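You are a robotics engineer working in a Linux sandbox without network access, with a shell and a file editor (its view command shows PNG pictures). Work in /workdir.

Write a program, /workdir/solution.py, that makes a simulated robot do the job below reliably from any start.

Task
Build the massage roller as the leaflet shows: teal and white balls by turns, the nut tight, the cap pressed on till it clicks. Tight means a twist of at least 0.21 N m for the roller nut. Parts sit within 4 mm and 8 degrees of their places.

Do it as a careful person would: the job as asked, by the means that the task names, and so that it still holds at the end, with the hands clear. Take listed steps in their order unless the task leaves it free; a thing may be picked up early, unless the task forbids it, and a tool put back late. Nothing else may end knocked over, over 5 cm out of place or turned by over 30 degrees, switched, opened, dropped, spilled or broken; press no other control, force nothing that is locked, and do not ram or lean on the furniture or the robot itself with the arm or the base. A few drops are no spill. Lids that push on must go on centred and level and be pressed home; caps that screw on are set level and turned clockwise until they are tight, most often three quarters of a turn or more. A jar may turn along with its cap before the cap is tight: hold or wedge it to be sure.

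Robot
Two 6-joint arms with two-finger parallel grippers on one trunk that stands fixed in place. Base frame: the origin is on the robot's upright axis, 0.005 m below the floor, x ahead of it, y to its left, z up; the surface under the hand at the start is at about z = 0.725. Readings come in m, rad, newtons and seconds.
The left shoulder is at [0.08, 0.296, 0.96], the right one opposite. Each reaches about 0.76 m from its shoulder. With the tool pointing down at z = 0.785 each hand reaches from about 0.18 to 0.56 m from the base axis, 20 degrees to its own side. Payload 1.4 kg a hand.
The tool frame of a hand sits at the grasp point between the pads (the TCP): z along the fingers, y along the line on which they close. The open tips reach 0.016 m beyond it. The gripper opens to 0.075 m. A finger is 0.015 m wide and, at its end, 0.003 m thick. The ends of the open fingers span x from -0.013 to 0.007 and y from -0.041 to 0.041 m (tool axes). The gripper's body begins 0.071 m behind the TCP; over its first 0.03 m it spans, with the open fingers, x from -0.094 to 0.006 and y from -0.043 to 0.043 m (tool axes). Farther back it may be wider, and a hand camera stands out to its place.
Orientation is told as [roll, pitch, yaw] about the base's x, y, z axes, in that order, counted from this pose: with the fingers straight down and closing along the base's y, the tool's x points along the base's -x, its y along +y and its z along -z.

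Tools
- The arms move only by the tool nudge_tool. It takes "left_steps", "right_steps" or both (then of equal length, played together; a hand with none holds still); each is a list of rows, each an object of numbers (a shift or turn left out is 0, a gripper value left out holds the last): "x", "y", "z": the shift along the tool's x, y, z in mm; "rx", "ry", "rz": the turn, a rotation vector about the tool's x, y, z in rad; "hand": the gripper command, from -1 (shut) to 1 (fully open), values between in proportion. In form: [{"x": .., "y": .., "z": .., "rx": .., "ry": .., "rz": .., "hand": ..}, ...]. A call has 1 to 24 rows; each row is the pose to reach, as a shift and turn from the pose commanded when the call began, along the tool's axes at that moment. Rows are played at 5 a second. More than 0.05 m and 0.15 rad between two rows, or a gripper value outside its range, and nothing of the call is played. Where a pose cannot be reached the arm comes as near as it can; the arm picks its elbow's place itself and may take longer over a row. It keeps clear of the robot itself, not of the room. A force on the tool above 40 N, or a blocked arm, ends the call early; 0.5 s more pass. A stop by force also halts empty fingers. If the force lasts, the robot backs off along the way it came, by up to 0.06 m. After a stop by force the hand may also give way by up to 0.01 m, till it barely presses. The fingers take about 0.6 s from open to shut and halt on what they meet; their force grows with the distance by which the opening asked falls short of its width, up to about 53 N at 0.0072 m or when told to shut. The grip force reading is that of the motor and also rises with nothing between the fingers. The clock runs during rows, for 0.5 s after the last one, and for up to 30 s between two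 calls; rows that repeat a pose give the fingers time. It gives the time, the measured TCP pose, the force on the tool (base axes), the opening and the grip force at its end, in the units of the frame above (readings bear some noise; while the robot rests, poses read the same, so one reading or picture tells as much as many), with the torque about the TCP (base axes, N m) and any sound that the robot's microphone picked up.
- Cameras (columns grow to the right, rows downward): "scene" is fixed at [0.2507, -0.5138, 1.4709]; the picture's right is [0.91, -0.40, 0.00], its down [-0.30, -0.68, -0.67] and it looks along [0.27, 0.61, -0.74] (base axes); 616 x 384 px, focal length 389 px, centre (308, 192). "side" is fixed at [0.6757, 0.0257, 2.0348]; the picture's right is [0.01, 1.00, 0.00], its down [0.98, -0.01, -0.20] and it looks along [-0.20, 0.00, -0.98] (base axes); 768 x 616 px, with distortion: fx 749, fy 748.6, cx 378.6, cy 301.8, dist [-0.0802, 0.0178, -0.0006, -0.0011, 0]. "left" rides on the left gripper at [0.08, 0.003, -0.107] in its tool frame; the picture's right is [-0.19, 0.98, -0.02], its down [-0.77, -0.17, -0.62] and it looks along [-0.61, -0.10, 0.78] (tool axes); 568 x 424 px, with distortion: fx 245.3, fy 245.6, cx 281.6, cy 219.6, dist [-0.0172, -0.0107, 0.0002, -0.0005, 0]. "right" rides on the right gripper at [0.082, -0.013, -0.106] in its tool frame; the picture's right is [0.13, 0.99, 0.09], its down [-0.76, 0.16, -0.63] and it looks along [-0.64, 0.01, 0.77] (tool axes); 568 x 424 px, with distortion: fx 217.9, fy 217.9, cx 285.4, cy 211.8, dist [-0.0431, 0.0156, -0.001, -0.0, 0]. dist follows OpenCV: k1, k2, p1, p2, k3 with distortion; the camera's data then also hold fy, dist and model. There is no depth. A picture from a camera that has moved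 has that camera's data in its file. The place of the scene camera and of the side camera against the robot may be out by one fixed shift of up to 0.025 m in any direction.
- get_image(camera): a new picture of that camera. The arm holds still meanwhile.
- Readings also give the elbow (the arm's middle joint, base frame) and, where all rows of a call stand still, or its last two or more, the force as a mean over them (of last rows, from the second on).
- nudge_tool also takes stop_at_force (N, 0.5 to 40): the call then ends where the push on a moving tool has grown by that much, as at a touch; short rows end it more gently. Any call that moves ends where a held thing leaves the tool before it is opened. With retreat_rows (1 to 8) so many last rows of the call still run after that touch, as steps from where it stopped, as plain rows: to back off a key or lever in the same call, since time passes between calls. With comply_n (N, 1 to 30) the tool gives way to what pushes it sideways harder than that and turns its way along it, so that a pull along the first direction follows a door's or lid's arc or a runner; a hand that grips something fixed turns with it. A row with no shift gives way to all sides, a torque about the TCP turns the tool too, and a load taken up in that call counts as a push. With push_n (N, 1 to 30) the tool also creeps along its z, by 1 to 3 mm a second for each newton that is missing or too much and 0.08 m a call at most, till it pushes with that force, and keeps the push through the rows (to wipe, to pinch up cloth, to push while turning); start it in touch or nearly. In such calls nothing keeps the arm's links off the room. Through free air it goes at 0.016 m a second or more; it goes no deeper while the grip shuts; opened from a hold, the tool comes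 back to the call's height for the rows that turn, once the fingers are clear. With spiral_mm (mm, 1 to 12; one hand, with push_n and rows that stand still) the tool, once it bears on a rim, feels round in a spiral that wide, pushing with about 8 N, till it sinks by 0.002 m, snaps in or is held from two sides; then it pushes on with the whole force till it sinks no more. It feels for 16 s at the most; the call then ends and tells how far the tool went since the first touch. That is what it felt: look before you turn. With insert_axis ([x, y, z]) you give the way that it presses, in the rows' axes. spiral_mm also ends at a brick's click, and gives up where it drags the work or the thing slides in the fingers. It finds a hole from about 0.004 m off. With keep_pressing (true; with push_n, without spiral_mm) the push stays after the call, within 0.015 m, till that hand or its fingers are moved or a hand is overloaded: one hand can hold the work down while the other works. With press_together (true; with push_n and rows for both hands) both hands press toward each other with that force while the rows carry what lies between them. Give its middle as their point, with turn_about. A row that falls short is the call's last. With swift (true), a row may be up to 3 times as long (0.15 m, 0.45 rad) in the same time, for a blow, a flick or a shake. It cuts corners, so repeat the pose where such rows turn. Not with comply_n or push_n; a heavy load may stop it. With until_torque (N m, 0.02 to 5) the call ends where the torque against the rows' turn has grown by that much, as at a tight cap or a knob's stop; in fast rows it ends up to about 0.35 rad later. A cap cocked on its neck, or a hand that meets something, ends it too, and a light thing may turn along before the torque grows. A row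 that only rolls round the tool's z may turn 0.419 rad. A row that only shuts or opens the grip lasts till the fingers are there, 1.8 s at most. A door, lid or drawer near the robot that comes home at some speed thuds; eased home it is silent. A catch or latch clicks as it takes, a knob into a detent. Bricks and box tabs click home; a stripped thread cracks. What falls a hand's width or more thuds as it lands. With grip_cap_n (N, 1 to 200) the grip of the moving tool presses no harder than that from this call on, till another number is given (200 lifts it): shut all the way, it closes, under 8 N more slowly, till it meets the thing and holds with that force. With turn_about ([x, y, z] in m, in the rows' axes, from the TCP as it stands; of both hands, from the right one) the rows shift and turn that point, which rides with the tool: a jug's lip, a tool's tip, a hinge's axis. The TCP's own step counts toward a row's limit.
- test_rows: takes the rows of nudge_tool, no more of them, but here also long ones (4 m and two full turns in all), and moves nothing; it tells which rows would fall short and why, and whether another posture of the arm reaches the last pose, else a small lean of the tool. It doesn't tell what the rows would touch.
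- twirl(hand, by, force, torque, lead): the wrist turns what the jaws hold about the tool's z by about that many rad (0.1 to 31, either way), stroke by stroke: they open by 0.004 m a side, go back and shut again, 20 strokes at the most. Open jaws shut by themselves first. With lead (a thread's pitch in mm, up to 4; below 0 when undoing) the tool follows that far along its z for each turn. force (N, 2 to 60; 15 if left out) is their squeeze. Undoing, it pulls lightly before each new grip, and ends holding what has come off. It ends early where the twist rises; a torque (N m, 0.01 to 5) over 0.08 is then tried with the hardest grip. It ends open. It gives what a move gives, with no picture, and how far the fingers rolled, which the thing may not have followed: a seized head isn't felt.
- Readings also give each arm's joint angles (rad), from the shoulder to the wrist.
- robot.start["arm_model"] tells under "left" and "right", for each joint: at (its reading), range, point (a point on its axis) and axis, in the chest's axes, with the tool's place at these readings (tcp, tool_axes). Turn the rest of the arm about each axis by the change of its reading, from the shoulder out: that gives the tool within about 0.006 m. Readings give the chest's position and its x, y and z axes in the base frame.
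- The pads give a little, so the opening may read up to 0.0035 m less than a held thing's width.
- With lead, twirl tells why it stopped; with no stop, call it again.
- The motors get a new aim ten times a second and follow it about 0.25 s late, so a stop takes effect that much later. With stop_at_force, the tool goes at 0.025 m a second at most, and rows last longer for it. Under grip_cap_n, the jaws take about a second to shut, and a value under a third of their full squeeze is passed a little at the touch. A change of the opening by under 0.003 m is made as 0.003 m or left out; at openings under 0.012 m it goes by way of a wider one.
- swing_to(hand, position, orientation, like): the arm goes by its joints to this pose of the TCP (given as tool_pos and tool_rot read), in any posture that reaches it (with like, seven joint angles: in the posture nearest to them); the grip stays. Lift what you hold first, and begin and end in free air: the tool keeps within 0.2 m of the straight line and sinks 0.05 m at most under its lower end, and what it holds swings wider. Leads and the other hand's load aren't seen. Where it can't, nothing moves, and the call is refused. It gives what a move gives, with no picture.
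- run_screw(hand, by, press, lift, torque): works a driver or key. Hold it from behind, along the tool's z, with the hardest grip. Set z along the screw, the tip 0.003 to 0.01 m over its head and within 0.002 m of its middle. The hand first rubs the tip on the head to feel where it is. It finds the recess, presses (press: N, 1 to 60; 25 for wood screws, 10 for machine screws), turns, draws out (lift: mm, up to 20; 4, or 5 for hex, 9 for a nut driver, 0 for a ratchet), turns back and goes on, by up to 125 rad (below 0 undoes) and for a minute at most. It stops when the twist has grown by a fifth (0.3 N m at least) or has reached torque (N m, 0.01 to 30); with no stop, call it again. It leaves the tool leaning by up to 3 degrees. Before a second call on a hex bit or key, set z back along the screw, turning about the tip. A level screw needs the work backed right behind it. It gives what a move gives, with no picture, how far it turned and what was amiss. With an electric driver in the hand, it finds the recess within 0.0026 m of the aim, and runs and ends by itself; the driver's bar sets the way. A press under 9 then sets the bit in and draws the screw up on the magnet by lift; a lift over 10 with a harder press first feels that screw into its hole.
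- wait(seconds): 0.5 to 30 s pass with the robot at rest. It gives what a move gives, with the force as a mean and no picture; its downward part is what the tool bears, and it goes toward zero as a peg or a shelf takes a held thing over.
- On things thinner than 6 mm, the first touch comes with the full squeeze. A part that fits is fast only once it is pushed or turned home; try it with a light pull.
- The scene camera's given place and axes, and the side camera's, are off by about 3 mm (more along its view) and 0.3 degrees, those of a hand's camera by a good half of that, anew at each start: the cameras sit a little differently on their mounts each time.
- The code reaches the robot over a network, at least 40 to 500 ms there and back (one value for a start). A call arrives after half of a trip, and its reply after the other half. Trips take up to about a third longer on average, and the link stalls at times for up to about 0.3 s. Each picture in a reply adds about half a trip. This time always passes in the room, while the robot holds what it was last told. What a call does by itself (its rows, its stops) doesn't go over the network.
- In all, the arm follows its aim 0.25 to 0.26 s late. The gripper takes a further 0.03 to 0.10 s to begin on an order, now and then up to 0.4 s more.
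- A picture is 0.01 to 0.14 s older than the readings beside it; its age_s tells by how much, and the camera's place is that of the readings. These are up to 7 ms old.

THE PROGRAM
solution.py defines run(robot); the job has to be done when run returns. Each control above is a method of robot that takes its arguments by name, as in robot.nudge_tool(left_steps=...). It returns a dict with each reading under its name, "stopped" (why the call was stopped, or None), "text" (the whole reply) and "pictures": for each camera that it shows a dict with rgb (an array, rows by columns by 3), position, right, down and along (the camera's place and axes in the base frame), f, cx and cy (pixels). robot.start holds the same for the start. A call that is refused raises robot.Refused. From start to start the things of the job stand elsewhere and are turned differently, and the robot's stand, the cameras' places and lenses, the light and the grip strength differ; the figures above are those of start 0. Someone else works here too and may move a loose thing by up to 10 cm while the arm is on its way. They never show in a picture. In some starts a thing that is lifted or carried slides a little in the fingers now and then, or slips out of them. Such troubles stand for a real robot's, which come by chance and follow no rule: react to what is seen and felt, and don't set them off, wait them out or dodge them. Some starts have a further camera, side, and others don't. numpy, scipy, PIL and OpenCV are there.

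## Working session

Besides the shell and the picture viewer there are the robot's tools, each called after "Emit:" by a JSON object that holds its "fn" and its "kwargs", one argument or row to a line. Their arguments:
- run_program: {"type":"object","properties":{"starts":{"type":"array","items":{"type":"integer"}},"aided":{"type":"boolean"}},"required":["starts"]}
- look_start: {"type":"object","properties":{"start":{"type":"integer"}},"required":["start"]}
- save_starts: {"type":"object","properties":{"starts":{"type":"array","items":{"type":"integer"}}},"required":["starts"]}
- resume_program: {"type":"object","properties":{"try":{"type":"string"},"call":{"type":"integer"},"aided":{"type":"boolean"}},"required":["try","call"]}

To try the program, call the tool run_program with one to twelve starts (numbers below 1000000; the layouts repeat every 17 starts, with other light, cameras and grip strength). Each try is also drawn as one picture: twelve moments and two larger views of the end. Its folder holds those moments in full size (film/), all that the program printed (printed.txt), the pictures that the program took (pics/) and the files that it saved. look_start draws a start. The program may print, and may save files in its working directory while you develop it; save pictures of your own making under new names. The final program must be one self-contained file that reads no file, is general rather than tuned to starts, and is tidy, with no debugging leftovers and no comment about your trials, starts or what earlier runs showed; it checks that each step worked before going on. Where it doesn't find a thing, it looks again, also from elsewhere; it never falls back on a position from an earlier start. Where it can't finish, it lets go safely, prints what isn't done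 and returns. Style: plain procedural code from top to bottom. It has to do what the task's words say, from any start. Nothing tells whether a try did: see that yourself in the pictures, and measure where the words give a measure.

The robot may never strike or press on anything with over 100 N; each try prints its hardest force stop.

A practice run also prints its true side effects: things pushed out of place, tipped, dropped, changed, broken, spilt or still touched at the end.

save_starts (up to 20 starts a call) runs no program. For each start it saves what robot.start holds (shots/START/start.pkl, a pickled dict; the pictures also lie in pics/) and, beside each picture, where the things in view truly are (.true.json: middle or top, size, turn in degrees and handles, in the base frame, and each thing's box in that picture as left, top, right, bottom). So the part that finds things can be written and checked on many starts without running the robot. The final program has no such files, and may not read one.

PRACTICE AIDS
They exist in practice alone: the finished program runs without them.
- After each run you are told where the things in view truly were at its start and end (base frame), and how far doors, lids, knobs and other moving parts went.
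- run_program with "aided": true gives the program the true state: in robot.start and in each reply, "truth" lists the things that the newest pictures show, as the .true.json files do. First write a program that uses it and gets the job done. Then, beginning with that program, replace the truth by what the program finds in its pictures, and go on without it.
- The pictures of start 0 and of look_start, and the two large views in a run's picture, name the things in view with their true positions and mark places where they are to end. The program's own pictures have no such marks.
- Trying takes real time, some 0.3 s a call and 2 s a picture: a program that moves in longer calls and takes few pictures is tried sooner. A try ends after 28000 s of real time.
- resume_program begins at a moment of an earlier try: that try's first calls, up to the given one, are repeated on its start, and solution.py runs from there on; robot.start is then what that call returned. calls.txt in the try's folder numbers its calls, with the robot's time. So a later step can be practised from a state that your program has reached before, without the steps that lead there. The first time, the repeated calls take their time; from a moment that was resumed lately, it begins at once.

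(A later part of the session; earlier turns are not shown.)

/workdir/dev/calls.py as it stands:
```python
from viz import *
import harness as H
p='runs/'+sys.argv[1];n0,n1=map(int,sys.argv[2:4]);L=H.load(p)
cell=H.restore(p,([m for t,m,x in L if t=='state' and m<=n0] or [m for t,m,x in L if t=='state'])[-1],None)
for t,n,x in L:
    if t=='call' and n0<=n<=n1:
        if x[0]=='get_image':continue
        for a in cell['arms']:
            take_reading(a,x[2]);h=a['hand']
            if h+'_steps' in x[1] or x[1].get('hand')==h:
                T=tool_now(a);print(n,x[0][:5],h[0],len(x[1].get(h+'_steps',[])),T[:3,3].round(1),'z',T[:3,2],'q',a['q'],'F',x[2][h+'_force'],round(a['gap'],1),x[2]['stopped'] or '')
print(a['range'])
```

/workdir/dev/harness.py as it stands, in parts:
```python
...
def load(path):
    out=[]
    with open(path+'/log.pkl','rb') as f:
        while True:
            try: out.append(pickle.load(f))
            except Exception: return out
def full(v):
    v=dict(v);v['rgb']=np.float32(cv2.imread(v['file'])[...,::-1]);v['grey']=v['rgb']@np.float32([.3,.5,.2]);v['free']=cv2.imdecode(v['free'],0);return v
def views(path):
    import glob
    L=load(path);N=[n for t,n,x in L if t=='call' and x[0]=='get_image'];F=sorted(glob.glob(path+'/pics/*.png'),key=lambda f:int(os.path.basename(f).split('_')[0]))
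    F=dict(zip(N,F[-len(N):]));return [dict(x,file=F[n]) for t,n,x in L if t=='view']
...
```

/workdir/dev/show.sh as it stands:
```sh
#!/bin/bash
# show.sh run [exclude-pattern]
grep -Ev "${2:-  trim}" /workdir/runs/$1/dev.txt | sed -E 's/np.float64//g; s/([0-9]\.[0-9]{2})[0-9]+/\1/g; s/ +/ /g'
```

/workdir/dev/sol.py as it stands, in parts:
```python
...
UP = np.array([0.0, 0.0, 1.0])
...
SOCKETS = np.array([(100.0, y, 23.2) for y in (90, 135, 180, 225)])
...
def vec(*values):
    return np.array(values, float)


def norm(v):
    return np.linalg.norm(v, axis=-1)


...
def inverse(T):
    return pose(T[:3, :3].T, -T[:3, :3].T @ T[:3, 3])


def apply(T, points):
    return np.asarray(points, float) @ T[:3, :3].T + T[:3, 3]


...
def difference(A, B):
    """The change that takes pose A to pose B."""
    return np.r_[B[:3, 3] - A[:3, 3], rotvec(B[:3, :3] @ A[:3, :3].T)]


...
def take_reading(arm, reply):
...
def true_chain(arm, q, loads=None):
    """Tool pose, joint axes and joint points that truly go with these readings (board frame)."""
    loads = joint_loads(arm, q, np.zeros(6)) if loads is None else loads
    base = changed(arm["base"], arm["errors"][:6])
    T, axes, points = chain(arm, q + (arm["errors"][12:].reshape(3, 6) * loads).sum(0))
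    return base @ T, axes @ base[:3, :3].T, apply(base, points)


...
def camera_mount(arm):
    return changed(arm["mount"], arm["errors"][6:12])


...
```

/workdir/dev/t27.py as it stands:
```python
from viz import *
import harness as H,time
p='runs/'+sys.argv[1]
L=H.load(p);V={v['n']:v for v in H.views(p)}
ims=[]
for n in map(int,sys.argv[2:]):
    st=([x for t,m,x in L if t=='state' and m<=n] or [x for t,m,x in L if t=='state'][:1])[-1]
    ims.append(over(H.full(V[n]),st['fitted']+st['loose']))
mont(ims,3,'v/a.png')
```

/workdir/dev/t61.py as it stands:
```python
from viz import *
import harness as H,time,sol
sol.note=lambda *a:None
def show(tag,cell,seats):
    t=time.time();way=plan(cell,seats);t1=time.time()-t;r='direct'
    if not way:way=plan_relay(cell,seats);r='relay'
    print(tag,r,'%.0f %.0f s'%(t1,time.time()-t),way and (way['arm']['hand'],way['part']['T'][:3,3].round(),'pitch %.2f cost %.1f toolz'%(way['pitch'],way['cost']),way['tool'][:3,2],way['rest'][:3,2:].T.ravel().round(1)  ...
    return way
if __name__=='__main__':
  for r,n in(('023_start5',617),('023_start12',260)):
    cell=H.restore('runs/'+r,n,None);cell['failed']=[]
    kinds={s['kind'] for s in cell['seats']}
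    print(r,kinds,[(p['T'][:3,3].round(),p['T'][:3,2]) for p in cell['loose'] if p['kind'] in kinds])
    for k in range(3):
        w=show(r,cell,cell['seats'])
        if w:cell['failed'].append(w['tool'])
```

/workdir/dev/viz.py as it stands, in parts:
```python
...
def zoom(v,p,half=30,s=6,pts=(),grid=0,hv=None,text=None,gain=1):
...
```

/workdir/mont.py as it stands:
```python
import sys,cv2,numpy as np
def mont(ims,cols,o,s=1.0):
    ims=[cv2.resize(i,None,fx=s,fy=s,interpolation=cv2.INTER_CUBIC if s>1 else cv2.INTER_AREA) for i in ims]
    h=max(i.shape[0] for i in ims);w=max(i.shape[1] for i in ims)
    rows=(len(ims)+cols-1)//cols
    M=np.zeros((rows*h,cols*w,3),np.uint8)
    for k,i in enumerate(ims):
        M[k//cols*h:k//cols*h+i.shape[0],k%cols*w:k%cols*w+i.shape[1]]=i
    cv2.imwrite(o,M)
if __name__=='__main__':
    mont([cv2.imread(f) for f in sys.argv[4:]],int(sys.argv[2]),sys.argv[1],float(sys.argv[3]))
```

Emit:
{"fn": "run_program", "kwargs": {
  "starts": [4,7,11,109]
}}

```text
start 4: the program ran to its end; ended at 1471 s after 481 calls; force stops 0; side effects: none; picture: runs/030_start4/film.png
truly, at the start (base frame, m): steel rod middle [0.641, 0.116, 0.772], turned 61.0 degrees; steel rod middle [0.651, 0.084, 0.772], turned -62.0 degrees; steel rod middle [0.672, 0.026, 0.772], turned 153.0 degrees; steel rod middle [0.646, -0.037, 0.772], turned -82.0 degrees; massage ball middle [0.55, 0.14, 0.733], turned 111.0 degrees; massage ball middle [0.475, -0.387, 0.725], turned 23.0 degrees; massage ball middle [0.508, 0.085, 0.733], turned 82.0 degrees; massage ball middle [0.414, 0.046, 0.733], turned 10.0 degrees; massage ball middle [0.521, 0.02, 0.733], turned 37.0 degrees; massage ball middle [0.484, -0.239, 0.733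], turned 167.0 degrees; massage ball middle [0.33, -0.303, 0.725], turned 73.0 degrees; massage ball middle [0.422, -0.279, 0.733], turned -8.0 degrees; massage ball middle [0.43, 0.087, 0.733], turned -34.0 degrees; massage ball middle [0.442, 0.137, 0.733], turned 33.0 degrees; massage ball middle [0.516, -0.193, 0.733], turned -105.0 degrees; massage ball middle [0.345, -0.243, 0.725], turned 132.0 degrees
truly, at the end (base frame, m): steel rod middle [0.711, 0.093, 0.723], turned 76.0 degrees; steel rod middle [0.529, -0.123, 0.784], turned -62.0 degrees; steel rod middle [0.682, -0.028, 0.723], turned -167.0 degrees; steel rod middle [0.532, -0.082, 0.784], turned -99.0 degrees; massage ball middle [0.55, 0.14, 0.733], turned 111.0 degrees; massage ball middle [0.475, -0.387, 0.725], turned 23.0 degrees; massage ball middle [0.508, 0.085, 0.733], turned 82.0 degrees; massage ball middle [0.414, 0.046, 0.733], turned 9.0 degrees; massage ball middle [0.521, 0.02, 0.733], turned 37.0 degrees; massage ball middle [0.484, -0.239, 0.733], turned 167.0 degrees; massage ball middle [0.33, -0.303, 0.725], turned 73.0 degrees; massage ball middle [0.422, -0.279, 0.733], turned -8.0 degrees; massage ball middle [0.43, 0.087, 0.733], turned -34.0 degrees; massage ball middle [0.442, 0.137, 0.733], turned 33.0 degrees; massage ball middle [0.516, -0.193, 0.733], turned -105.0 degrees; massage ball middle [0.345, -0.243, 0.725], turned 132.0 degrees
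Not done: the rods.

start 7: the program ran to its end; ended at 1372 s after 584 calls; force stops 0; side effects: none; picture: runs/030_start7/film.png
truly, at the start (base frame, m): steel rod middle [0.62, 0.226, 0.785], turned -119.0 degrees; steel rod middle [0.623, 0.172, 0.785], turned 143.0 degrees; steel rod middle [0.616, 0.103, 0.785], turned -7.0 degrees; steel rod middle [0.6, 0.056, 0.785], turned -132.0 degrees; massage ball middle [0.47, 0.221, 0.745], turned -1.0 degrees; massage ball middle [0.429, -0.21, 0.745], turned -100.0 degrees; massage ball middle [0.506, 0.181, 0.745], turned 73.0 degrees; massage ball middle [0.436, -0.167, 0.745], turned -91.0 degrees; massage ball middle [0.413, 0.152, 0.745], turned 155.0 degrees; massage ball middle [0.471, 0.126, 0.745], turned 141.0 degrees; massage ball middle [0.326, -0.218, 0.745], turned 60.0 degrees; massage ball middle [0.375, 0.22, 0.745], turned 83.0 degrees; massage ball middle [0.403, -0.074, 0.745], turned -103.0 degrees; massage ball middle [0.383, -0.144, 0.745], turned 119.0 degrees; massage ball middle [0.351, 0.121, 0.745], turned 145.0 degrees; massage ball middle [0.323, -0.125, 0.745], turned -43.0 degrees
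truly, at the end (base frame, m): steel rod middle [0.52, 0.012, 0.797], turned 136.0 degrees; steel rod middle [0.48, 0.015, 0.797], turned 107.0 degrees; steel rod middle [0.476, -0.025, 0.797], turned -16.0 degrees; steel rod middle [0.517, -0.029, 0.797], turned -56.0 degrees; massage ball middle [0.47, 0.221, 0.745], turned -1.0 degrees; massage ball middle [0.429, -0.21, 0.745], turned -100.0 degrees; massage ball middle [0.506, 0.181, 0.745], turned 73.0 degrees; massage ball middle [0.436, -0.167, 0.745], turned -91.0 degrees; massage ball middle [0.434, 0.172, 0.745], turned 156.0 degrees; massage ball middle [0.471, 0.126, 0.745], turned 141.0 degrees; massage ball middle [0.326, -0.218, 0.745], turned 60.0 degrees; massage ball middle [0.375, 0.22, 0.745], turned 83.0 degrees; massage ball middle [0.403, -0.074, 0.745], turned -103.0 degrees; massage ball middle [0.383, -0.144, 0.745], turned 119.0 degrees; massage ball middle [0.351, 0.121, 0.745], turned 145.0 degrees; massage ball middle [0.323, -0.125, 0.745], turned -43.0 degrees
The massage roller is built.

start 11: the program ran to its end; ended at 1000 s after 402 calls; force stops 0; side effects: none; picture: runs/030_start11/film.png
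truly, at the start (base frame, m): steel rod middle [0.579, 0.201, 0.787], turned -60.0 degrees; steel rod middle [0.598, 0.115, 0.787], turned 19.0 degrees; steel rod middle [0.584, 0.093, 0.787], turned -110.0 degrees; steel rod middle [0.589, 0.032, 0.787], turned 41.0 degrees; massage ball middle [0.546, 0.273, 0.74], turned 73.0 degrees; massage ball middle [0.438, -0.28, 0.748], turned -150.0 degrees; massage ball middle [0.458, 0.148, 0.748], turned 129.0 degrees; massage ball middle [0.435, -0.189, 0.748], turned -79.0 degrees; massage ball middle [0.428, -0.131, 0.748], turned 38.0 degrees; massage ball middle [0.472, 0.063, 0.748], turned 161.0 degrees; massage ball middle [0.363, -0.327, 0.74], turned -4.0 degrees; massage ball middle [0.36, 0.195, 0.748], turned 36.0 degrees; massage ball middle [0.34, 0.152, 0.748], turned -58.0 degrees; massage ball middle [0.37, -0.215, 0.748], turned -175.0 degrees; massage ball middle [0.376, 0.037, 0.748], turned -144.0 degrees; massage ball middle [0.353, -0.147, 0.748], turned -68.0 degrees
truly, at the end (base frame, m): steel rod middle [0.474, -0.018, 0.799], turned -86.0 degrees; steel rod middle [0.514, -0.019, 0.799], turned -160.0 degrees; steel rod middle [0.473, -0.059, 0.799], turned -101.0 degrees; steel rod middle [0.514, -0.06, 0.799], turned 23.0 degrees; massage ball middle [0.546, 0.273, 0.74], turned 73.0 degrees; massage ball middle [0.438, -0.28, 0.748], turned -150.0 degrees; massage ball middle [0.458, 0.148, 0.748], turned 129.0 degrees; massage ball middle [0.435, -0.189, 0.748], turned -79.0 degrees; massage ball middle [0.428, -0.131, 0.748], turned 38.0 degrees; massage ball middle [0.467, 0.065, 0.748], turned -163.0 degrees; massage ball middle [0.363, -0.327, 0.74], turned -4.0 degrees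; massage ball middle [0.36, 0.195, 0.748], turned 36.0 degrees; massage ball middle [0.34, 0.152, 0.748], turned -58.0 degrees; massage ball middle [0.37, -0.215, 0.748], turned -175.0 degrees; massage ball middle [0.376, 0.037, 0.748], turned -144.0 degrees; massage ball middle [0.353, -0.147, 0.748], turned -68.0 degrees
The massage roller is built.

start 109: the program ran to its end; ended at 1301 s after 511 calls; force stops 0; side effects: none; picture: runs/030_start109/film.png
truly, at the start (base frame, m): steel rod middle [0.62, 0.227, 0.785], turned -119.0 degrees; steel rod middle [0.623, 0.172, 0.785], turned 143.0 degrees; steel rod middle [0.616, 0.103, 0.785], turned -6.0 degrees; steel rod middle [0.6, 0.057, 0.785], turned -132.0 degrees; massage ball middle [0.47, 0.222, 0.745], turned -1.0 degrees; massage ball middle [0.429, -0.21, 0.745], turned -100.0 degrees; massage ball middle [0.506, 0.181, 0.745], turned 73.0 degrees; massage ball middle [0.436, -0.167, 0.745], turned -91.0 degrees; massage ball middle [0.413, 0.152, 0.745], turned 155.0 degrees; massage ball middle [0.471, 0.126, 0.745], turned 141.0 degrees; massage ball middle [0.326, -0.218, 0.745], turned 60.0 degrees; massage ball middle [0.375, 0.22, 0.745], turned 83.0 degrees; massage ball middle [0.403, -0.074, 0.745], turned -103.0 degrees; massage ball middle [0.383, -0.144, 0.745], turned 119.0 degrees; massage ball middle [0.351, 0.121, 0.745], turned 145.0 degrees; massage ball middle [0.323, -0.125, 0.745], turned -43.0 degrees
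truly, at the end (base frame, m): steel rod middle [0.48, 0.015, 0.797], turned -150.0 degrees; steel rod middle [0.521, 0.012, 0.797], turned 164.0 degrees; steel rod middle [0.517, -0.029, 0.797], turned -147.0 degrees; steel rod middle [0.476, -0.025, 0.797], turned -141.0 degrees; massage ball middle [0.47, 0.222, 0.745], turned -1.0 degrees; massage ball middle [0.429, -0.21, 0.745], turned -100.0 degrees; massage ball middle [0.506, 0.181, 0.745], turned 73.0 degrees; massage ball middle [0.436, -0.167, 0.745], turned -91.0 degrees; massage ball middle [0.412, 0.153, 0.745], turned 155.0 degrees; massage ball middle [0.448, 0.147, 0.745], turned 68.0 degrees; massage ball middle [0.326, -0.218, 0.745], turned 60.0 degrees; massage ball middle [0.375, 0.22, 0.745], turned 83.0 degrees; massage ball middle [0.403, -0.074, 0.745], turned -103.0 degrees; massage ball middle [0.383, -0.144, 0.745], turned 119.0 degrees; massage ball middle [0.351, 0.121, 0.745], turned 145.0 degrees; massage ball middle [0.323, -0.125, 0.745], turned -43.0 degrees
The massage roller is built.
```

```bash
cd /workdir; for s in 7 11 109 4; do echo == $s; dev/show.sh 030_start$s '\]   |MARK|NUT|trimmed|SURVEY|pick 28|pick 0|MISHAP' | sed -E 's/array//g; s/[()]//g; s/ ,/,/g' | awk '/STRESS/{f=1} f{print} /SITS/{f=0}' | cut -c1-150 | uniq -f2; done
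```

```text
== 7
[124 290] STRESS
[158 355] PLAN 'left', 'rod', [108.21, 119.75, 53.1 ], 1.0, [-20.7, -20.7, 66. ], [ 1.05, -0.31, -0.47, 5., 1.37, 0., 43. ]
[160 390] pick 50 0.74 [-0.6 -2.12 0.02] 39 True
[165 398] gap 6.5 [ 2.01 -1.34 -0.18]
[178 419] SLID 0.64 0.56 [-0.94 -0.2 2.87 -0. 0.02 0. ]
[186 427] entered [-0.5 1.19 -6.64]
[193 436] SITS rod 0.59 [-0.09 0.08 -1.04]
[205 464] STRESS
[237 522] PLAN 'left', 'rod', [162.17, 240.56, -2.47], 6.12e-17, [20.7, 20.7, 66. ], [ 1.05, 0., -0.94, 5., 16.64, -0.9, 43. ]
[240 560] pick 50 0.24 [-1.05 -0.6 -0.02] 121 True
[252 578] gap 0.0 [-16.71 0.74 23.42]
[286 641] PLAN 'left', 'rod', [144.41, 241.57, 4.08], 6.12e-17, [20.7, 20.7, 66. ], [ 1.2, 0., -0.94, 5., 20.89, -0.9, 43. ]
[289 679] pick 50 0.39 [0.27 2.87 0.02] 149 True
[300 694] gap 0.0 [-1.97 -3.58 2.21]
[334 760] PLAN 'left', 'rod', [178.25, 235.09, 2.09], 0.09, [20.7, 20.7, 66. ], [ 0.75, 0., -1.41, 5., 28.06, -0.9, 43. ]
[363 844] PLAN 'left', 'rod', [112.43, 15.16, 3.63], 6.12e-17, [ 0.97, -0.23, -0., -131.37, 17.49, 3.9 ], [ 2.4, 0., 9., 0., 10.61, 0.22, 43. ]
[366 881] pick 50 0.44 [-0.98 0.43 -0.09] 85 True
[371 889] gap 6.5 [ 0.16 -0.88 -0.06]
[372 892] SET DOWN [ 0.97 -0.23 -0. -131.37 17.49 3.9 ]
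[410 966] PLAN 'right', 'rod', [-132.78, 18.56, 4.73], 6.12e-17, [ 20.7, -20.7, 66. ], [ 1.2, 0., 0.94, 5., 2.78, 0., 43. ]
[413 1003] pick 50 0.43 [-0.65 -0.84 0. ] 144 True
[418 1010] gap 6.8 [-1.52 0.73 -0.53]
[437 1040] entered [-0.12 0.55 -7.36]
[444 1049] SITS rod 0.66 [-0.04 0.1 -1.28]
[508 1208] STRESS
[543 1273] PLAN 'left', 'rod', [-97.49, 36.61, 3.57], 6.12e-17, [20.7, 20.7, 66. ], [ 1.2, 0., -0.94, 5., 5.26, 0., 43. ]
[546 1310] pick 50 0.36 [-1.1 0.75 -0.01] 143 True
[551 1317] gap 6.5 [-0.4 3.45 3.59]
[573 1352] entered [-0.4 0.9 -5.72]
[580 1361] SITS rod 0.57 [-0.11 -0.6 -0.65]
== 11
[80 197] STRESS
[114 269] PLAN 'right', 'rod', [ 86.15, 133.89, 53.69], 1.0, [-20.7, -20.7, 66. ], [ 1.05, 0.47, 0.63, 5., 2.22, 0., 43. ]
[117 306] pick 50 0.58 [-0.13 -0.1 -0.02] 69 True
[122 314] gap 6.8 [-5.62 0.13 -1.33]
[141 344] entered [-0.28 -0.47 -5.6 ]
[148 354] SITS rod 0.56 [-0.04 -0.29 1.3 ]
[161 385] STRESS
[195 456] PLAN 'left', 'rod', [ 79.04, 205.27, 3.5 ], 6.12e-17, [20.7, 20.7, 66. ], [ 1.2, 0., -0.94, 5., 8.63, 0., 43. ]
[198 494] pick 50 0.52 [-0.99 -0.41 0. ] 130 True
[204 504] gap 6.8 [-1.8 1.15 3.42]
[226 542] entered [-0.9 -0.73 -6.99]
[233 552] SITS rod 0.71 [-0.2 -0.24 -0.32]
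[329 827] STRESS
[363 899] PLAN 'right', 'rod', [-126.48, -52.5, 3.98], 6.12e-17, [ 20.7, -20.7, 66. ], [ 0.9, 0., 1.26, 5., 7.58, 0., 43. ]
[366 936] pick 50 0.46 [-0.73 -0.01 -0.01] 177 True
[372 946] gap 6.8 [-6.73 -3.02 2.27]
[392 978] entered [-0.29 0.39 -5.43]
[398 987] SITS rod 0.62 [ 0.22 0.38 -0.89]
== 109
[82 200] STRESS
[114 269] PLAN 'left', 'rod', [94.9, 71.84, 53.35], 1.0, [-20.7, -20.7, 66. ], [ 1.05, -0.31, -0.47, 5., 1.38, 0., 43. ]
[116 305] pick 50 0.57 [-0.51 0.42 -0.08] 70 True
[121 314] gap 6.6 [0.68 0.18 0.45]
[145 349] entered [ 0.06 0.26 -5.22]
[152 360] SITS rod 0.55 [-0.07 0.04 -1.02]
[168 398] STRESS
[203 474] PLAN 'left', 'rod', [ 52.26, 113.44, 4.83], 6.12e-17, [ -0.53, 0.85, 0., -139.98, -22.37, 3.9 ], [-1.35, 3.14, 9., 0., 8.1, 0., 43. ]
[205 509] pick 50 0.39 [-0.12 -0.69 -0.01] 155 True
[211 519] gap 6.5 [-0.14 2.54 1.57]
[212 522] SET DOWN [ -0.53 0.85 0. -139.98 -22.37 3.9 ]
[247 596] PLAN 'right', 'rod', [-139.74, -23.73, 4.28], 6.12e-17, [ 20.7, -20.7, 66. ], [ 1.2, 0., 0.94, 5., 3.17, 0., 43. ]
[249 632] pick 50 0.44 [-0.42 -1.51 0.01] 120 True
[255 642] gap 6.6 [-3. 2.29 2.82]
[274 676] entered [-0.84 0.09 -6.8 ]
[281 686] SITS rod 0.47 [-0.6 -0.33 -1.18]
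[430 1119] STRESS
[464 1188] PLAN 'left', 'rod', [-96.76, 96.83, 3.44], 6.12e-17, [20.7, 20.7, 66. ], [ 1.5, 0., -1.1, 5., 8.21, 0., 43. ]
[466 1223] pick 50 0.42 [ 1.62 -0.79 -0. ] 172 True
[472 1233] gap 6.5 [0.21 1.45 1.02]
[494 1269] entered [ 2.02 0.45 -5.2 ]
[507 1288] SITS rod 0.74 [ 0.42 -0.28 -0.32]
== 4
[78 212] STRESS
[111 291] PLAN 'right', 'rod', [ 87.26, 193.96, 53.42], 1.0, [-20.7, -20.7, 66. ], [ 1.05, 0.63, 0.63, 5., 1.6, 0., 43. ]
[114 329] pick 50 0.68 [-0.35 0.06 -0.03] 29 True
[119 340] gap 6.6 [2.67 0.23 0.3 ]
[139 378] entered [ 0.02 0.38 -6.59]
[146 390] SITS rod 0.51 [ 0.5 0.13 -1.6 ]
[158 425] STRESS
[190 500] PLAN 'left', 'rod', [129.21, 201.62, 5.29], 6.12e-17, [ -0.98, 0.2, 0., -134.44, 56.29, 3.9 ], [-0.75, 3.14, 9., 0., 15.08, -0.45, 43. ]
[192 536] pick 50 0.35 [-0.69 -0.84 -0.09] 126 True
[200 552] gap 0.0 [8.51 1.97 2.49]
[229 621] PLAN None
[439 1342] PLAN 'right', 'rod', [-265.64, -332.77, 1.28], 0.09, [ 20.7, -20.7, 66. ], [ 1.2, 0., 0.94, 5., 4.85, 0., 43. ]
[441 1377] pick 50 0.48 [ 2.17 0.33 -0. ] 84 True
[448 1391] gap 0.0 [-0.21 3.29 1.7 ]
```

```bash
cd /workdir && f(){ dev/show.sh $1 'MARK|SURVEY' | sed -E 's/array//g; s/[()]//g; s/ ,/,/g' | awk -F'[][ ]' -v a=$2 -v b=$3 '$2>=a&&$2<=b' | cut -c1-130; }; f 030_start7 238 252; f 030_start7 288 300; f 030_start4 191 200;  python dev/calls.py 030_start7 238 253 | cut -c1-130; python dev/t27.py 030_start7 240 242 244 289 291 293
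```

```text
[240 560] pick 50 0.24 [-1.05 -0.6 -0.02] 121 True
[242 563] pick 28 0.28 [-1.56 -3.09 -0.02] 98 True
[242 563] trim [-0.48 -3.02] [ 4.91 34.56 -36.54 1.78 -16.31 8.06]
[243 565] trim [-0.58 -1.51] [ 1.35 1.39 -0.47 -1.12 -21.07 0.41]
[244 567] trim [-9.28 -2.9 ] [ 9.16 49.5 20. -13.67 19.7 4.67]
[245 569] trim [-5.73 -2.16] [ 1.1 6.6 -0.16 23. -16.42 0.47]
[246 571] trim [3.13 0.04] [ 0.65 0.49 8.89 -5.29 -18.08 2.06]
[247 572] trim [ 1.68 -0.31] [ 0.15 0.32 0.07 -15.97 0.26 -0.66]
[248 574] trim [ 0.2 -0.54] [ -0.16 0.1 0.34 -17.15 -0.23 -0.13]
[249 574] pick 0 0.28 [ 1.28 -0.63 0.03] 101 True
[249 574] sink [113.11 256.52 33.57] -4.8 [ -0. 0. 0. -17. -0. -0.]
[250 575] sink [112.58 256.65 31.4 ] 0.9 [ 0. 38. -1. 2. -1. 0.]
[251 577] sink [113.94 256.97 30.71] 1.8 [ 0. 44. 2. 7. -0. -0.]
[252 578] gap 0.0 [-16.71 0.74 23.42]
[289 679] pick 50 0.39 [0.27 2.87 0.02] 149 True
[291 681] pick 28 0.39 [0.65 0.2 0.01] 129 True
[291 681] trim [1.79 2.44] [ -4.79 29.64 3.18 -2.34 -16.96 -14.18]
[292 683] trim [1.94 0.71] [ -0.73 1.16 -1.3 -13.36 11.23 -0.14]
[293 686] trim [2.14 0.03] [ -5.78 32.33 -16.53 -16.58 -16.16 -6.41]
[294 687] trim [-2.1 -0.1] [-1.02 0.83 1.41 -9.21 0.32 -0.74]
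[295 689] trim [0.54 0.42] [-0.19 0.44 -0.42 6.79 -0.32 0.62]
[296 689] pick 0 0.38 [0.24 0.03 0. ] 112 True
[296 689] sink [ 99.36 259.46 18.46] -4.3 [-0. 0. -0. 7. -0. 1.]
[297 690] sink [ 99.04 259.01 17.1 ] 0.3 [-1. 31. 0. 1. -1. -0.]
[298 692] sink [ 99.1 259.24 16.98] 1.0 [ 0. 35. 0. 0. 0. 0.]
[299 693] sink [ 98.85 258.6 16.57] 1.8 [-1. 40. -2. 2. -0. -1.]
[300 694] gap 0.0 [-1.97 -3.58 2.21]
[192 536] pick 50 0.35 [-0.69 -0.84 -0.09] 126 True
[194 540] pick 28 0.31 [1.37 0.01 0.38] 79 True
[194 540] trim [ 3.08 -1.61] [ 7.49 23.41 19.37 -22.71 2.82 0.02]
[195 543] trim [-2.46 -1.54] [ 3.2 2.55 0.08 -15.43 1.32 0.9 ]
[196 545] trim [-0.12 0.09] [ 1.04 0.17 0.34 17.15 -7.21 -0. ]
[197 548] trim [-0.62 0.84] [ 7.08 25.22 -11.6 -19.72 11.17 -4.59]
[198 548] pick 0 0.32 [-1.63 2.94 -0.96] 52 True
[198 548] sink [ 80.9 190.82 21.4 ] -0.1 [ 7. 25. -12. -20. 11. -5.]
[199 550] sink [ 78.84 191.87 15.69] -0.2 [ 1. 25. -0. -1. 1. -1.]
[200 552] gap 0.0 [8.51 1.97 2.49]
238 nudge l 24 [100.3 262.9  68.3] z [ 0.17 -0.44 -0.88] q [-0.13  1.25  0.73  1.03  1.05  1.7 ] F [-13.0, -1.7, 0.9] 51.3 
239 nudge l 6 [115.2 261.1  57.1] z [ 0.19 -0.45 -0.87] q [-0.12  1.31  0.68  1.    1.03  1.8 ] F [-12.4, -1.3, 1.2] 51.3 
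241 nudge l 8 [118.4 256.2  40.3] z [ 0.2  -0.46 -0.87] q [-0.12  1.34  0.67  0.96  1.02  1.81] F [-14.4, -2.7, 2.8] 51.3 
243 nudge l 5 [118.5 254.6  43.1] z [ 0.2  -0.47 -0.86] q [-0.12  1.34  0.67  0.96  1.01  1.81] F [-5.8, -0.3, 0.6] 51.3 
244 nudge l 9 [127.2 256.   31.8] z [ 0.23 -0.46 -0.86] q [-0.11  1.37  0.66  0.9   1.01  1.81] F [-8.1, 0.2, 7.7] 51.3 
245 nudge l 5 [123.7 255.3  35. ] z [ 0.22 -0.47 -0.86] q [-0.12  1.37  0.66  0.93  1.01  1.81] F [2.4, 0.7, -0.5] 51.3 
246 nudge l 5 [114.9 253.1  36.6] z [ 0.18 -0.48 -0.86] q [-0.12  1.37  0.65  0.99  1.    1.81] F [-10.0, -2.0, 2.7] 51.3 
247 nudge l 5 [116.3 253.5  37. ] z [ 0.18 -0.48 -0.86] q [-0.12  1.37  0.65  0.98  1.    1.81] F [-5.3, -0.6, 0.9] 51.3 
248 nudge l 5 [117.8 253.7  37.4] z [ 0.19 -0.48 -0.86] q [-0.12  1.37  0.65  0.97  1.    1.81] F [-5.4, -1.4, 0.9] 51.3 
250 nudge l 3 [117.3 253.8  35.2] z [ 0.19 -0.48 -0.86] q [-0.12  1.37  0.65  0.97  1.    1.81] F [-5.0, -0.6, 5.1] 51.3 
251 nudge l 3 [118.6 254.1  34.5] z [ 0.19 -0.48 -0.86] q [-0.12  1.37  0.65  0.96  1.    1.81] F [-7.7, 0.2, 8.3] 51.3 
252 nudge l 3 [121.4 252.7  41.1] z [ 0.2  -0.49 -0.85] q [-0.12  1.37  0.64  0.96  0.99  1.82] F [6.8, 1.8, 1.2] 0.0 
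253 nudge l 3 [121.6 252.   41.6] z [ 0.2  -0.49 -0.85] q [-0.11  1.37  0.64  0.96  0.99  1.82] F [5.1, 1.0, -1.1] 16.0 
[[-2.58 -1.54  0.03 -1.54  0.03 -2.06]
 [ 3.02  2.06  3.05  1.54  3.11  2.06]]Traceback (most recent call last):
  File "/workdir/dev/t27.py", line 8, in <module>
    ims.append(over(H.full(V[n]),st['fitted']+st['loose']))
                           ~^^^
KeyError: 244
```

```bash
cd /workdir && cat > dev/z3.py <<'E'
from viz import *
import harness as H
# z3.py half run point n,n,n [run point n,n ...]: zooms with the noted parts drawn in
ims=[];A=sys.argv[2:];h=float(sys.argv[1])
for k in range(0,len(A),3):
    r,p='runs/'+A[k],vec(*eval(A[k+1]));V={v['n']:v for v in H.views(r)};L=H.load(r)
    for n in eval(A[k+2]+','):
        st=[x for t,m,x in L if t=='state' and m<=n][-1];v=H.full(V[n])
        pts=[apply(q['T'],np.linspace(-53*UP,53*UP,12)) for q in st['loose'] if q['kind']=='rod']+[SOCKETS]
        ims.append(zoom(v,p,h,190/h,pts,text=n,gain=1.3,hv=h*.75))
mont(ims,3,'v/a.png')
E
python dev/z3.py 85 030_start7 '(135,245,4)' 240,242,249,289,291,296 030_start4 '(110,200,4)' 192,194,198
```

```text
(no output)
```

View /workdir/v/a.png

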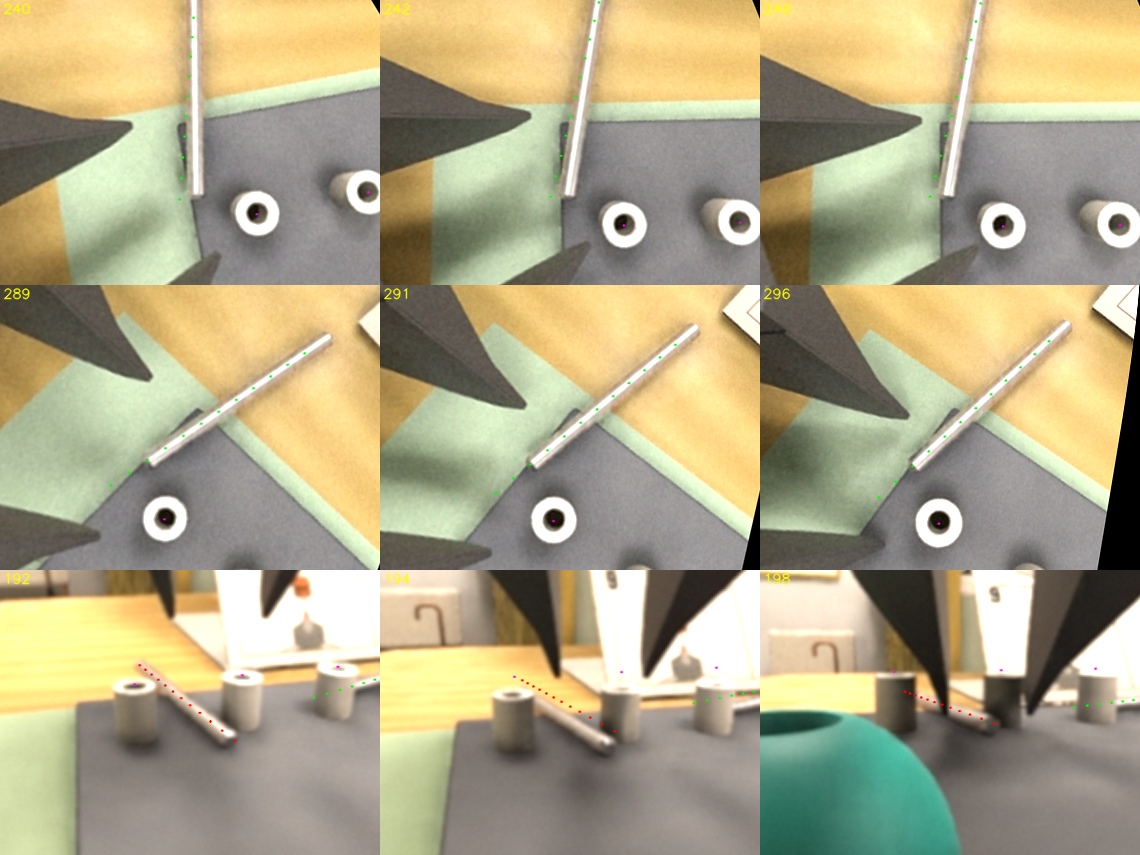

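```bash
cd /workdir && cat > dev/t78.py <<'E'
from t61 import *
rows=[]
for r in sys.argv[1:]:
    L=H.load('runs/'+r);cell=[x for t,n,x in L if t=='state'][-1];A={a['hand']:a for a in cell['arms']}
    for t,n,x in L:
        if t=='call' and 'left_joint angles' in x[2]:rep=x[2]
        if t=='view' and x['camera']!='scene' and n>40:
            a=A[x['camera']];take_reading(a,rep);tool=true_chain(a,a['q'])[0];d=difference(tool,x['T']@inverse(camera_mount(a)))
            rows.append((x['T'][2,3],x['score'],norm(d[:3]),abs(d[2]),tool[0,3]))
            if norm(d[:3])>5:print(r,n,x['T'][:3,3].round(),int(x['score']),d[:3])
R=np.array(rows)
for lo,hi in((0,45),(45,60),(60,80),(80,120),(120,500)):
  for s0,s1 in((0,50),(50,100),(100,999)):
    k=(R[:,0]>lo)&(R[:,0]<=hi)&(R[:,1]>=s0)&(R[:,1]<s1)
    if k.any():print(lo,hi,s0,k.sum(),np.percentile(R[k,2],(50,90,100)))
E
python dev/t78.py 030_start4 030_start7 030_start11 030_start109 028_start100 028_start102 028_start103 028_start25 | tail -42; python dev/calls.py 030_start4 192 202 | cut -c1-130
```

```text
030_start4 156 [-56. 281.  55.] 63 [-5.98  2.62 -3.26]
030_start4 194 [-54. 240.  53.] 79 [-2.17  3.69 -4.87]
030_start7 240 [113. 249. 187.] 121 [-4.27  4.71 -1.54]
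030_start7 242 [115. 245. 171.] 98 [-4.54  4.98 -1.15]
030_start7 249 [115. 245. 167.] 101 [-5.25  3.93 -2.22]
028_start102 722 [-100. -112.  251.] 253 [ 6.43  0.83 -2.87]
028_start102 1189 [  59. -277.  104.] 291 [ 5.71 -0.9  -1.77]
028_start102 1210 [-109. -201.  300.] 288 [ 5.81 -0.54 -3.55]
028_start102 1497 [  85. -268.  103.] 301 [10.64 -0.6  -4.42]
0 45 0 3 [1.95 4.19 4.75]
0 45 50 5 [1.25 3.43 3.76]
0 45 100 1 [1.39 1.39 1.39]
45 60 0 3 [1.78 1.84 1.85]
45 60 50 10 [1.41 6.56 7.3 ]
45 60 100 6 [2.53 3.44 3.48]
60 80 0 4 [0.85 1.66 1.77]
60 80 50 28 [1.35 2.66 4.16]
60 80 100 30 [1.21 1.82 1.96]
80 120 0 28 [0.97 1.87 2.54]
80 120 50 77 [1.57 2.11 2.6 ]
80 120 100 171 [ 1.4   2.14 11.54]
120 500 0 27 [1.04 1.87 2.41]
120 500 50 57 [1.23 2.43 6.83]
120 500 100 1984 [1.23 1.87 7.09]
193 nudge l 8 [ 77.3 192.4  42.7] z [ 0.71 -0.17 -0.68] q [ 0.4   1.04  1.32 -0.11  1.67  0.  ] F [0.3, -0.5, 3.4] 30.0 
195 nudge l 5 [ 82.9 192.3  47.9] z [ 0.73 -0.18 -0.66] q [ 0.4   1.04  1.32 -0.14  1.67  0.  ] F [-1.1, 1.3, -0.2] 30.0 
196 nudge l 5 [ 80.5 190.7  46.5] z [ 0.72 -0.19 -0.67] q [ 0.4   1.04  1.32 -0.13  1.65  0.  ] F [-0.7, -0.5, 0.3] 30.0 
197 nudge l 9 [ 81.2 189.9  20.2] z [ 0.71 -0.18 -0.68] q [ 0.4   1.11  1.3  -0.16  1.67  0.  ] F [-8.6, 5.4, 3.3] 30.0 
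199 nudge l 3 [ 79.1 191.   14.5] z [ 0.71 -0.18 -0.69] q [ 0.4   1.12  1.3  -0.16  1.67  0.  ] F [-6.9, 3.1, 5.0] 30.0 
200 nudge l 3 [ 81.2 192.9  22.4] z [ 0.71 -0.17 -0.68] q [ 0.4   1.1   1.3  -0.15  1.68 -0.  ] F [0.8, -0.4, 2.0] 0.0 
201 nudge l 3 [ 83.9 200.   23.3] z [ 0.72 -0.15 -0.68] q [ 0.39  1.1   1.29 -0.15  1.69 -0.01] F [-1.6, 1.1, -0.2] 15.8 
202 nudge l 15 [ 83.8 201.7 133.2] z [ 0.72 -0.15 -0.68] q [ 0.39  0.89  1.22  0.14  1.69 -0.01] F [0.7, -0.5, -4.5] 15.8 
[[-2.58 -1.54  0.03 -1.54  0.03 -2.06]
 [ 3.02  2.06  3.05  1.54  3.11  2.06]]
```

```bash
cd /workdir && cat src/30_pictures.py | sed -n '60,200p'
```

```text
    return sum(sample(view["rgb"], line + k * along) for k in (-1, 0, 1)) / 3


def rise(signal):
    """The smoothed slope of profiles; entry i belongs to sample i + 2."""
    return signal[:, 4:] + signal[:, 3:-1] - signal[:, 1:-3] - signal[:, :-4]


def summit(curves, index):
    """The fraction of a step by which each curve's peak lies off index, and whether it is a peak."""
    rows = np.arange(len(curves))
    a, b, c = curves[rows, index - 1], curves[rows, index], curves[rows, index + 1]
    return 0.5 * (a - c) / np.minimum(a - 2 * b + c, -1e-6), (b >= a) & (b >= c)


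# ---------------------------------------------------------------- locating a camera against the board

def bright_spots(view):
    """Small bright spots on an even, dark ground (column, row, area): the board's pegs among them."""
    grey = cv2.GaussianBlur(view["grey"], (0, 0), 0.7)
    ground = cv2.medianBlur(np.uint8(grey), 41).astype(np.float32)
    lift = grey - ground
    peaks = (grey >= cv2.dilate(grey, np.ones((7, 7)))) & (lift > np.maximum(20, 0.25 * ground)) & (ground < 185)
    spots = []
    for y, x in zip(*np.nonzero(peaks & (view["free"] > 0))):
        y0, x0 = max(y - 24, 0), max(x - 24, 0)
        patch = (grey[y0:y + 25, x0:x + 25] - ground[y, x]) / lift[y, x]
        labels = cv2.connectedComponents(np.uint8(patch > 0.3))[1]
        blob = labels == labels[y - y0, x - x0]
        if blob[[0, -1]].any() or blob[:, [0, -1]].any() or patch[blob].max() > 1.0001:
            continue
        ring = cv2.dilate(np.uint8(blob), np.ones((7, 7))) > cv2.dilate(np.uint8(blob), np.ones((3, 3)))
        if patch[ring].std() < 0.16:
            m = cv2.moments(np.clip(patch - 0.5, 0, 0.3) * blob)
            spots.append((x0 + m["m10"] / m["m00"], y0 + m["m01"] / m["m00"], (patch[blob] > 0.5).sum()))
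    return np.array(spots).reshape(-1, 3)


def match_pegs(view, spots, reach):
    """The pegs that show as spots of the right size, and those spots."""
    pixels = project(view, PEGS)
    a, b = project(view, PEGS + (4, 0, 0)) - pixels, project(view, PEGS + (0, 4, 0)) - pixels
    area = np.pi * np.abs(a[:, 0] * b[:, 1] - a[:, 1] * b[:, 0])[:, None]
    spots = np.vstack([spots, (-999, -999, 0)])
    gaps = norm(pixels[:, None] - spots[:, :2]) + 999 * ((spots[:, 2] < 0.5 * area) | (spots[:, 2] > 2 * area + 14))
    found = gaps.min(1) < reach
    return PEGS[found], spots[gaps.argmin(1)[found], :2]


def board_lines(eye):
    """Points on the outlines seen from eye, their directions, and their sort: board, mat or metal."""
    lines = []
    for sort, (near, far, half) in enumerate((BOARD, MAT)):
        corners = np.array([(far, -half, 0), (far, half, 0), (near, half, 0), (near, -half, 0)])
        for a, b in list(zip(corners, np.roll(corners, -1, 0)))[sort:]:
            z = MAT_Z if sort or np.cross(b - a, UP) @ (eye - a) > 0 else 0.0
            points = np.linspace(a, b, int(norm(b - a) / (5, 8)[sort]))[1:-1] + z * UP
            lines.append(np.c_[points, np.tile(unit(b - a), (len(points), 1)), np.full(len(points), sort)])
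    for socket in SOCKETS:
        out = circle(0, UP, 1, 16)
        out = out[out @ (socket - eye) > 0]
        lines.append(np.c_[socket + 7.9 * out, np.cross(UP, out), np.full(len(out), 2)])
    lines = np.vstack(lines)
    return lines[:, :3], lines[:, 3:6], lines[:, 6].astype(int)


def board_colour(view):
    pixels = project(view, np.mgrid[-150:140:12, -240:241:12, 0:1].reshape(3, -1).T)
    pixels = pixels[in_sight(view, pixels)]
    return np.median(sample(view["rgb"], pixels), 0) + 1 if len(pixels) > 9 else np.full(3, 100.0)


def match_lines(view, reach):
    """Outline points with an edge within reach pixels: point, edge pixel, normal and its spread."""
    points, directions, sort = board_lines(view["T"][:3, 3])
    pixels = project(view, points)
    normals = unit(project(view, points + 0.1 * directions) - pixels)[:, ::-1] * [-1, 1]
    offsets = np.arange(-reach - 3, reach + 3.01, 0.5)
    colours = profiles(view, pixels, normals, offsets)
    signal = np.einsum("nsc,nc->ns", colours, np.array([LUMA, (2, -1.3, -0.7), -LUMA])[sort])
    slope, rows = rise(signal), np.arange(len(points))
    index = slope[:, 4:-4].argmax(1) + 4
    fraction, is_peak = summit(slope, index)
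    step = signal[rows, index + 8] - signal[rows, index - 4]
    darker = np.minimum(colours[rows, index + 8] @ LUMA, colours[rows, index - 4] @ LUMA) / (view["board"] @ LUMA)
    good = in_sight(view, pixels) & is_peak & (step > 18) & (slope[rows, index] > 0.6 * step)
    good &= np.where(sort == 1, darker > 1.1, (darker > 0.6) & (darker < 1.5))
    found = pixels + (offsets[index + 2] + 0.5 * fraction)[:, None] * normals
    return points[good], found[good], normals[good], vec(0.4, 0.9, 0.7)[sort[good]]


def track_board(view, spots, guess, reaches, doubt=1.0, start=0.0):
    """The view with its pose fitted to the board, and a score for how much of the board agrees.

    The fit begins at the guess shifted by start; doubt scales how far it may end from the guess.
    """
    view, vague = dict(view, T=shifted(guess, start)), np.diag(np.repeat([20, 0.08], 3) ** -2.0)
    prior = vague / doubt ** 2
    for reach in reaches:
        view["board"] = board_colour(view)
        points, found, normals, spread = match_lines(view, reach)
        pegs, seen = match_pegs(view, spots, 1.5 * reach)
        worth = np.r_[np.ones(len(points)), np.full(2 * len(pegs), 6)]
        points, found = np.vstack([points, pegs, pegs]), np.vstack([found, seen, seen])
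        normals = np.vstack([normals, np.repeat(np.eye(2), len(pegs), 0)])
        spread = np.r_[spread, np.full(2 * len(pegs), 0.2)]
        for _ in range(3):
            T = view["T"]
            miss, J = slopes(lambda x: ((project(view, points, changed(T, x)) - found) * normals).sum(1),
                             np.zeros(6), np.repeat([0.01, 1e-4], 3))
            weight = 1 / (spread * (1 + (miss / (0.25 * reach)) ** 2)) ** 2
            certainty = J.T @ (J * weight[:, None])
            view["T"] = changed(T, -np.linalg.solve(certainty + prior, J.T @ (weight * miss) + prior @ difference(guess, T)))
    away = difference(guess, view["T"])
    return dict(view, certainty=certainty + vague, score=round(worth[np.abs(miss) < 0.7].sum() - away @ prior @ away))


def best_of(views):
    return max(views, key=lambda view: view["score"])


def search_board(view, spots):
    """Fits of the board, knowing only its rough height, from laying the pegs' pattern over the spots."""
    if len(spots) < 4:
        return []
    read = view["read"]
    marks = on_level(dict(view, T=read), spots[:, :2], BOARD_LEVEL) - read[:3, 3]
    marks = marks[norm(marks) < 750]
    guesses, distinct = [], []
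    for yaw, scale in itertools.product(np.arange(-1.14, 1.15, 0.06), np.arange(0.82, 1.19, 0.06)):
        turned = scale * marks @ rot(yaw * UP).T
        eyes = (PEGS[:, None] - turned).reshape(-1, 3)
        gaps = norm(eyes[:, None, None] + turned[None, None] - PEGS[None, :, None]).min(2, initial=99)
        for eye, fit in zip(eyes, np.exp(-(gaps / 9) ** 2).sum(1)):
            guesses.append((fit, pose(rot(yaw * UP) @ read[:3, :3], eye)))
    for _, guess in sorted(guesses, key=lambda g: -g[0])[:400]:
        if len(distinct) < 16 and all(norm(guess[:3, 3] - other[:3, 3]) > 25 for other in distinct):
            distinct.append(guess)
    return [track_board(view, spots, guess, (8, 8, 8, 5, 5, 3, 3, 2)) for guess in distinct]
```

```bash
cd /workdir && cat > dev/t79.py <<'E'
from t61 import *
L=H.load('runs/028_start102');C={n:x for t,n,x in L if t=='call'}
print(C[1497][2].keys(),C[1497][2]['text'][:200])
for n in(1496,1498,721,723,1209,1211):
    name,kw,r=C[n];rows=kw.get('right_steps',[]);print(n,name,len(rows),r['time_s'],r['right_joint angles'],r['right_force'],[round(norm(vec(*[a[k]-b[k] for k in 'xyz']))) for a,b in zip([dict(x=0,y=0,z=0)]+rows,rows)][-9:])
E
python dev/t79.py;  dev/show.sh 028_start102 'MARK|SURVEY' | awk -F'[][ ]' '$2>=720&&$2<=726' | cut -c1-130
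```

```text
dict_keys(['stopped', 'text', 'taken']) taken
1496 nudge_tool 22 3124.8 [0.269, 1.269, 0.0, 0.585, 1.456, 0.991, -1.789] [-6.6, -2.2, 0.9] [26, 26, 26, 13, 4, 0, 0, 0, 0]
1498 nudge_tool 6 3127.2 [0.267, 1.244, 0.0, 0.585, 1.464, 0.991, -1.791] [7.2, 1.5, -2.5] [32, 4, 2, 0, 0, 0]
[722 1544] base 0.50 [-1.14 0.8 ] 17
[722 1544] SITS teal ball 0.68 [ 0.26 -0.36 0.12]
[722 1544] travel left 15.0 0.0
[724 1549] travel right 15.0 0.0
[726 1555] PLAN ('left', 'white ball', array([-117.16, 243.01, 14.18]), (1.0), array([ 20.7, -20.7, 69.4]), array([ 0.45, -1.26, -
[726 1555] travel left 15.0 0.0Traceback (most recent call last):
  File "/workdir/dev/t79.py", line 5, in <module>
    name,kw,r=C[n];rows=kw.get('right_steps',[]);print(n,name,len(rows),r['time_s'],r['right_joint angles'],r['right_force'],[round(norm(vec(*[a[k]-b[k] for k in 'xyz']))) for a,b in zip([dict(x=0,y=0,z=0)]+rows,rows)][-9:])
                                                                        ~^^^^^^^^^^
KeyError: 'time_s'
```

```bash
cd /workdir && cat > dev/t79.py <<'E'
from t61 import *
import glob
for r in sorted(glob.glob('runs/02[58]*')+glob.glob('runs/030*')):
  L=H.load(r);S=[(n,x) for t,n,x in L if t=='state'];out=[]
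  for n,c in S:
    for a in c['arms']:
        D=[difference(true_chain(a,q,l)[0],T@inverse(camera_mount(a))) for q,l,T,w in a['sightings']]
        k=np.argmax([norm(d[:3]) for d in D]);out.append((norm(D[k][:3]),n,a['hand'],D[k][:3],a['sightings'][k][0],a['sightings'][k][2][:3,3].round(),np.median([norm(d[:3]) for d in D]).round(1)))
  if out:print(r[5:],*max(out,key=lambda o:o[0])[1:])
E
python dev/t79.py
```

```text
025_start11 742 left [-10.07  -7.22   4.16] [ 0.5   0.81  1.67 -0.38  1.71  0.08] [-41. 110.  81.] 1.2
025_start13 435 left [-2.68 -1.1   1.83] [0.24 0.65 2.07 0.18 1.98 1.16] [-150.  195.   79.] 0.9
025_start14 668 left [-1.17 -4.56 -0.72] [ 0.39  0.66  2.08 -0.85  1.05 -0.19] [-35. 123.  88.] 0.6
025_start15 704 right [-2.58 -4.63 -4.37] [ 0.6   1.08  0.47  1.27  1.48 -0.21] [ -93. -110.  255.] 1.0
025_start20 895 left [ 3.29 -4.38 -1.22] [ 0.85  0.75  1.83 -0.7   1.71  0.04] [-130.   59.   77.] 1.1
025_start22 191 left [ 0.71 -2.89 -0.53] [ 0.36  0.66  2.21 -0.91  1.47 -0.04] [-37. 252.  58.] 0.8
025_start23 519 left [ 3.01  2.2  -3.9 ] [0.34 0.95 0.58 1.49 1.69 0.6 ] [-70. 125. 284.] 0.6
025_start29 878 right [ 2.52  6.4  -2.19] [ 0.64  1.05  0.63  0.83  1.55 -0.13] [-71. -81. 220.] 1.3
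025_start7 455 left [-2.34  5.48 -2.91] [ 0.61  1.05  0.49  1.14  1.42 -0.23] [-67.  72. 251.] 0.8
028_start100 1189 right [-2.14  2.44 -3.72] [ 0.6   1.04  0.48  1.26  1.46 -0.23] [ -93. -104.  261.] 0.7
028_start102 760 right [ 7.92  0.61 -3.05] [ 0.62  0.99  0.62  1.17  1.53 -0.17] [ -98. -113.  252.] 0.8
028_start103 635 right [-3.2   2.13 -1.6 ] [1.13 1.23 0.89 0.43 2.02 0.55] [-261.  170.   46.] 0.6
028_start109 482 left [ 2.24  0.04 -0.74] [ 0.12 -0.01  2.2   1.01  1.55 -0.16] [-329.  293.  278.] 0.7
028_start110 112 left [ 1.01 -2.22 -3.12] [0.03 0.06 2.11 0.98 1.55 0.02] [-436.   46.  263.] 1.4
028_start113 778 left [-5.35 -2.41  2.67] [ 0.28  0.77  1.93 -0.76  1.37 -0.09] [-20. 225.  63.] 0.7
028_start22 812 right [ 3.49 -0.43  0.43] [-0.03  0.69  1.9   0.29  1.54 -0.04] [-121. -243.  100.] 0.6
028_start25 476 left [-0.88  4.63  3.01] [ 1.01  0.59  2.06  0.05  1.49 -0.16] [-265.  -93.   81.] 0.8
030_start109 421 left [ 2.31  0.67 -1.48] [ 0.12 -0.    2.19  1.01  1.55 -0.16] [-327.  294.  277.] 0.7
030_start11 363 right [ 0.65  0.36 -3.55] [-0.13 -0.03  2.23  0.97  1.54  0.13] [-318. -266.  266.] 0.5
030_start4 333 left [-4.99  2.5   0.58] [ 0.32  0.85  1.82 -0.79  1.55 -0.08] [-57. 283.  56.] 1.2
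030_start7 448 left [-2.7   3.41 -1.25] [-0.12  1.37  0.65  0.97  1.    1.81] [116. 246. 166.] 0.6
```

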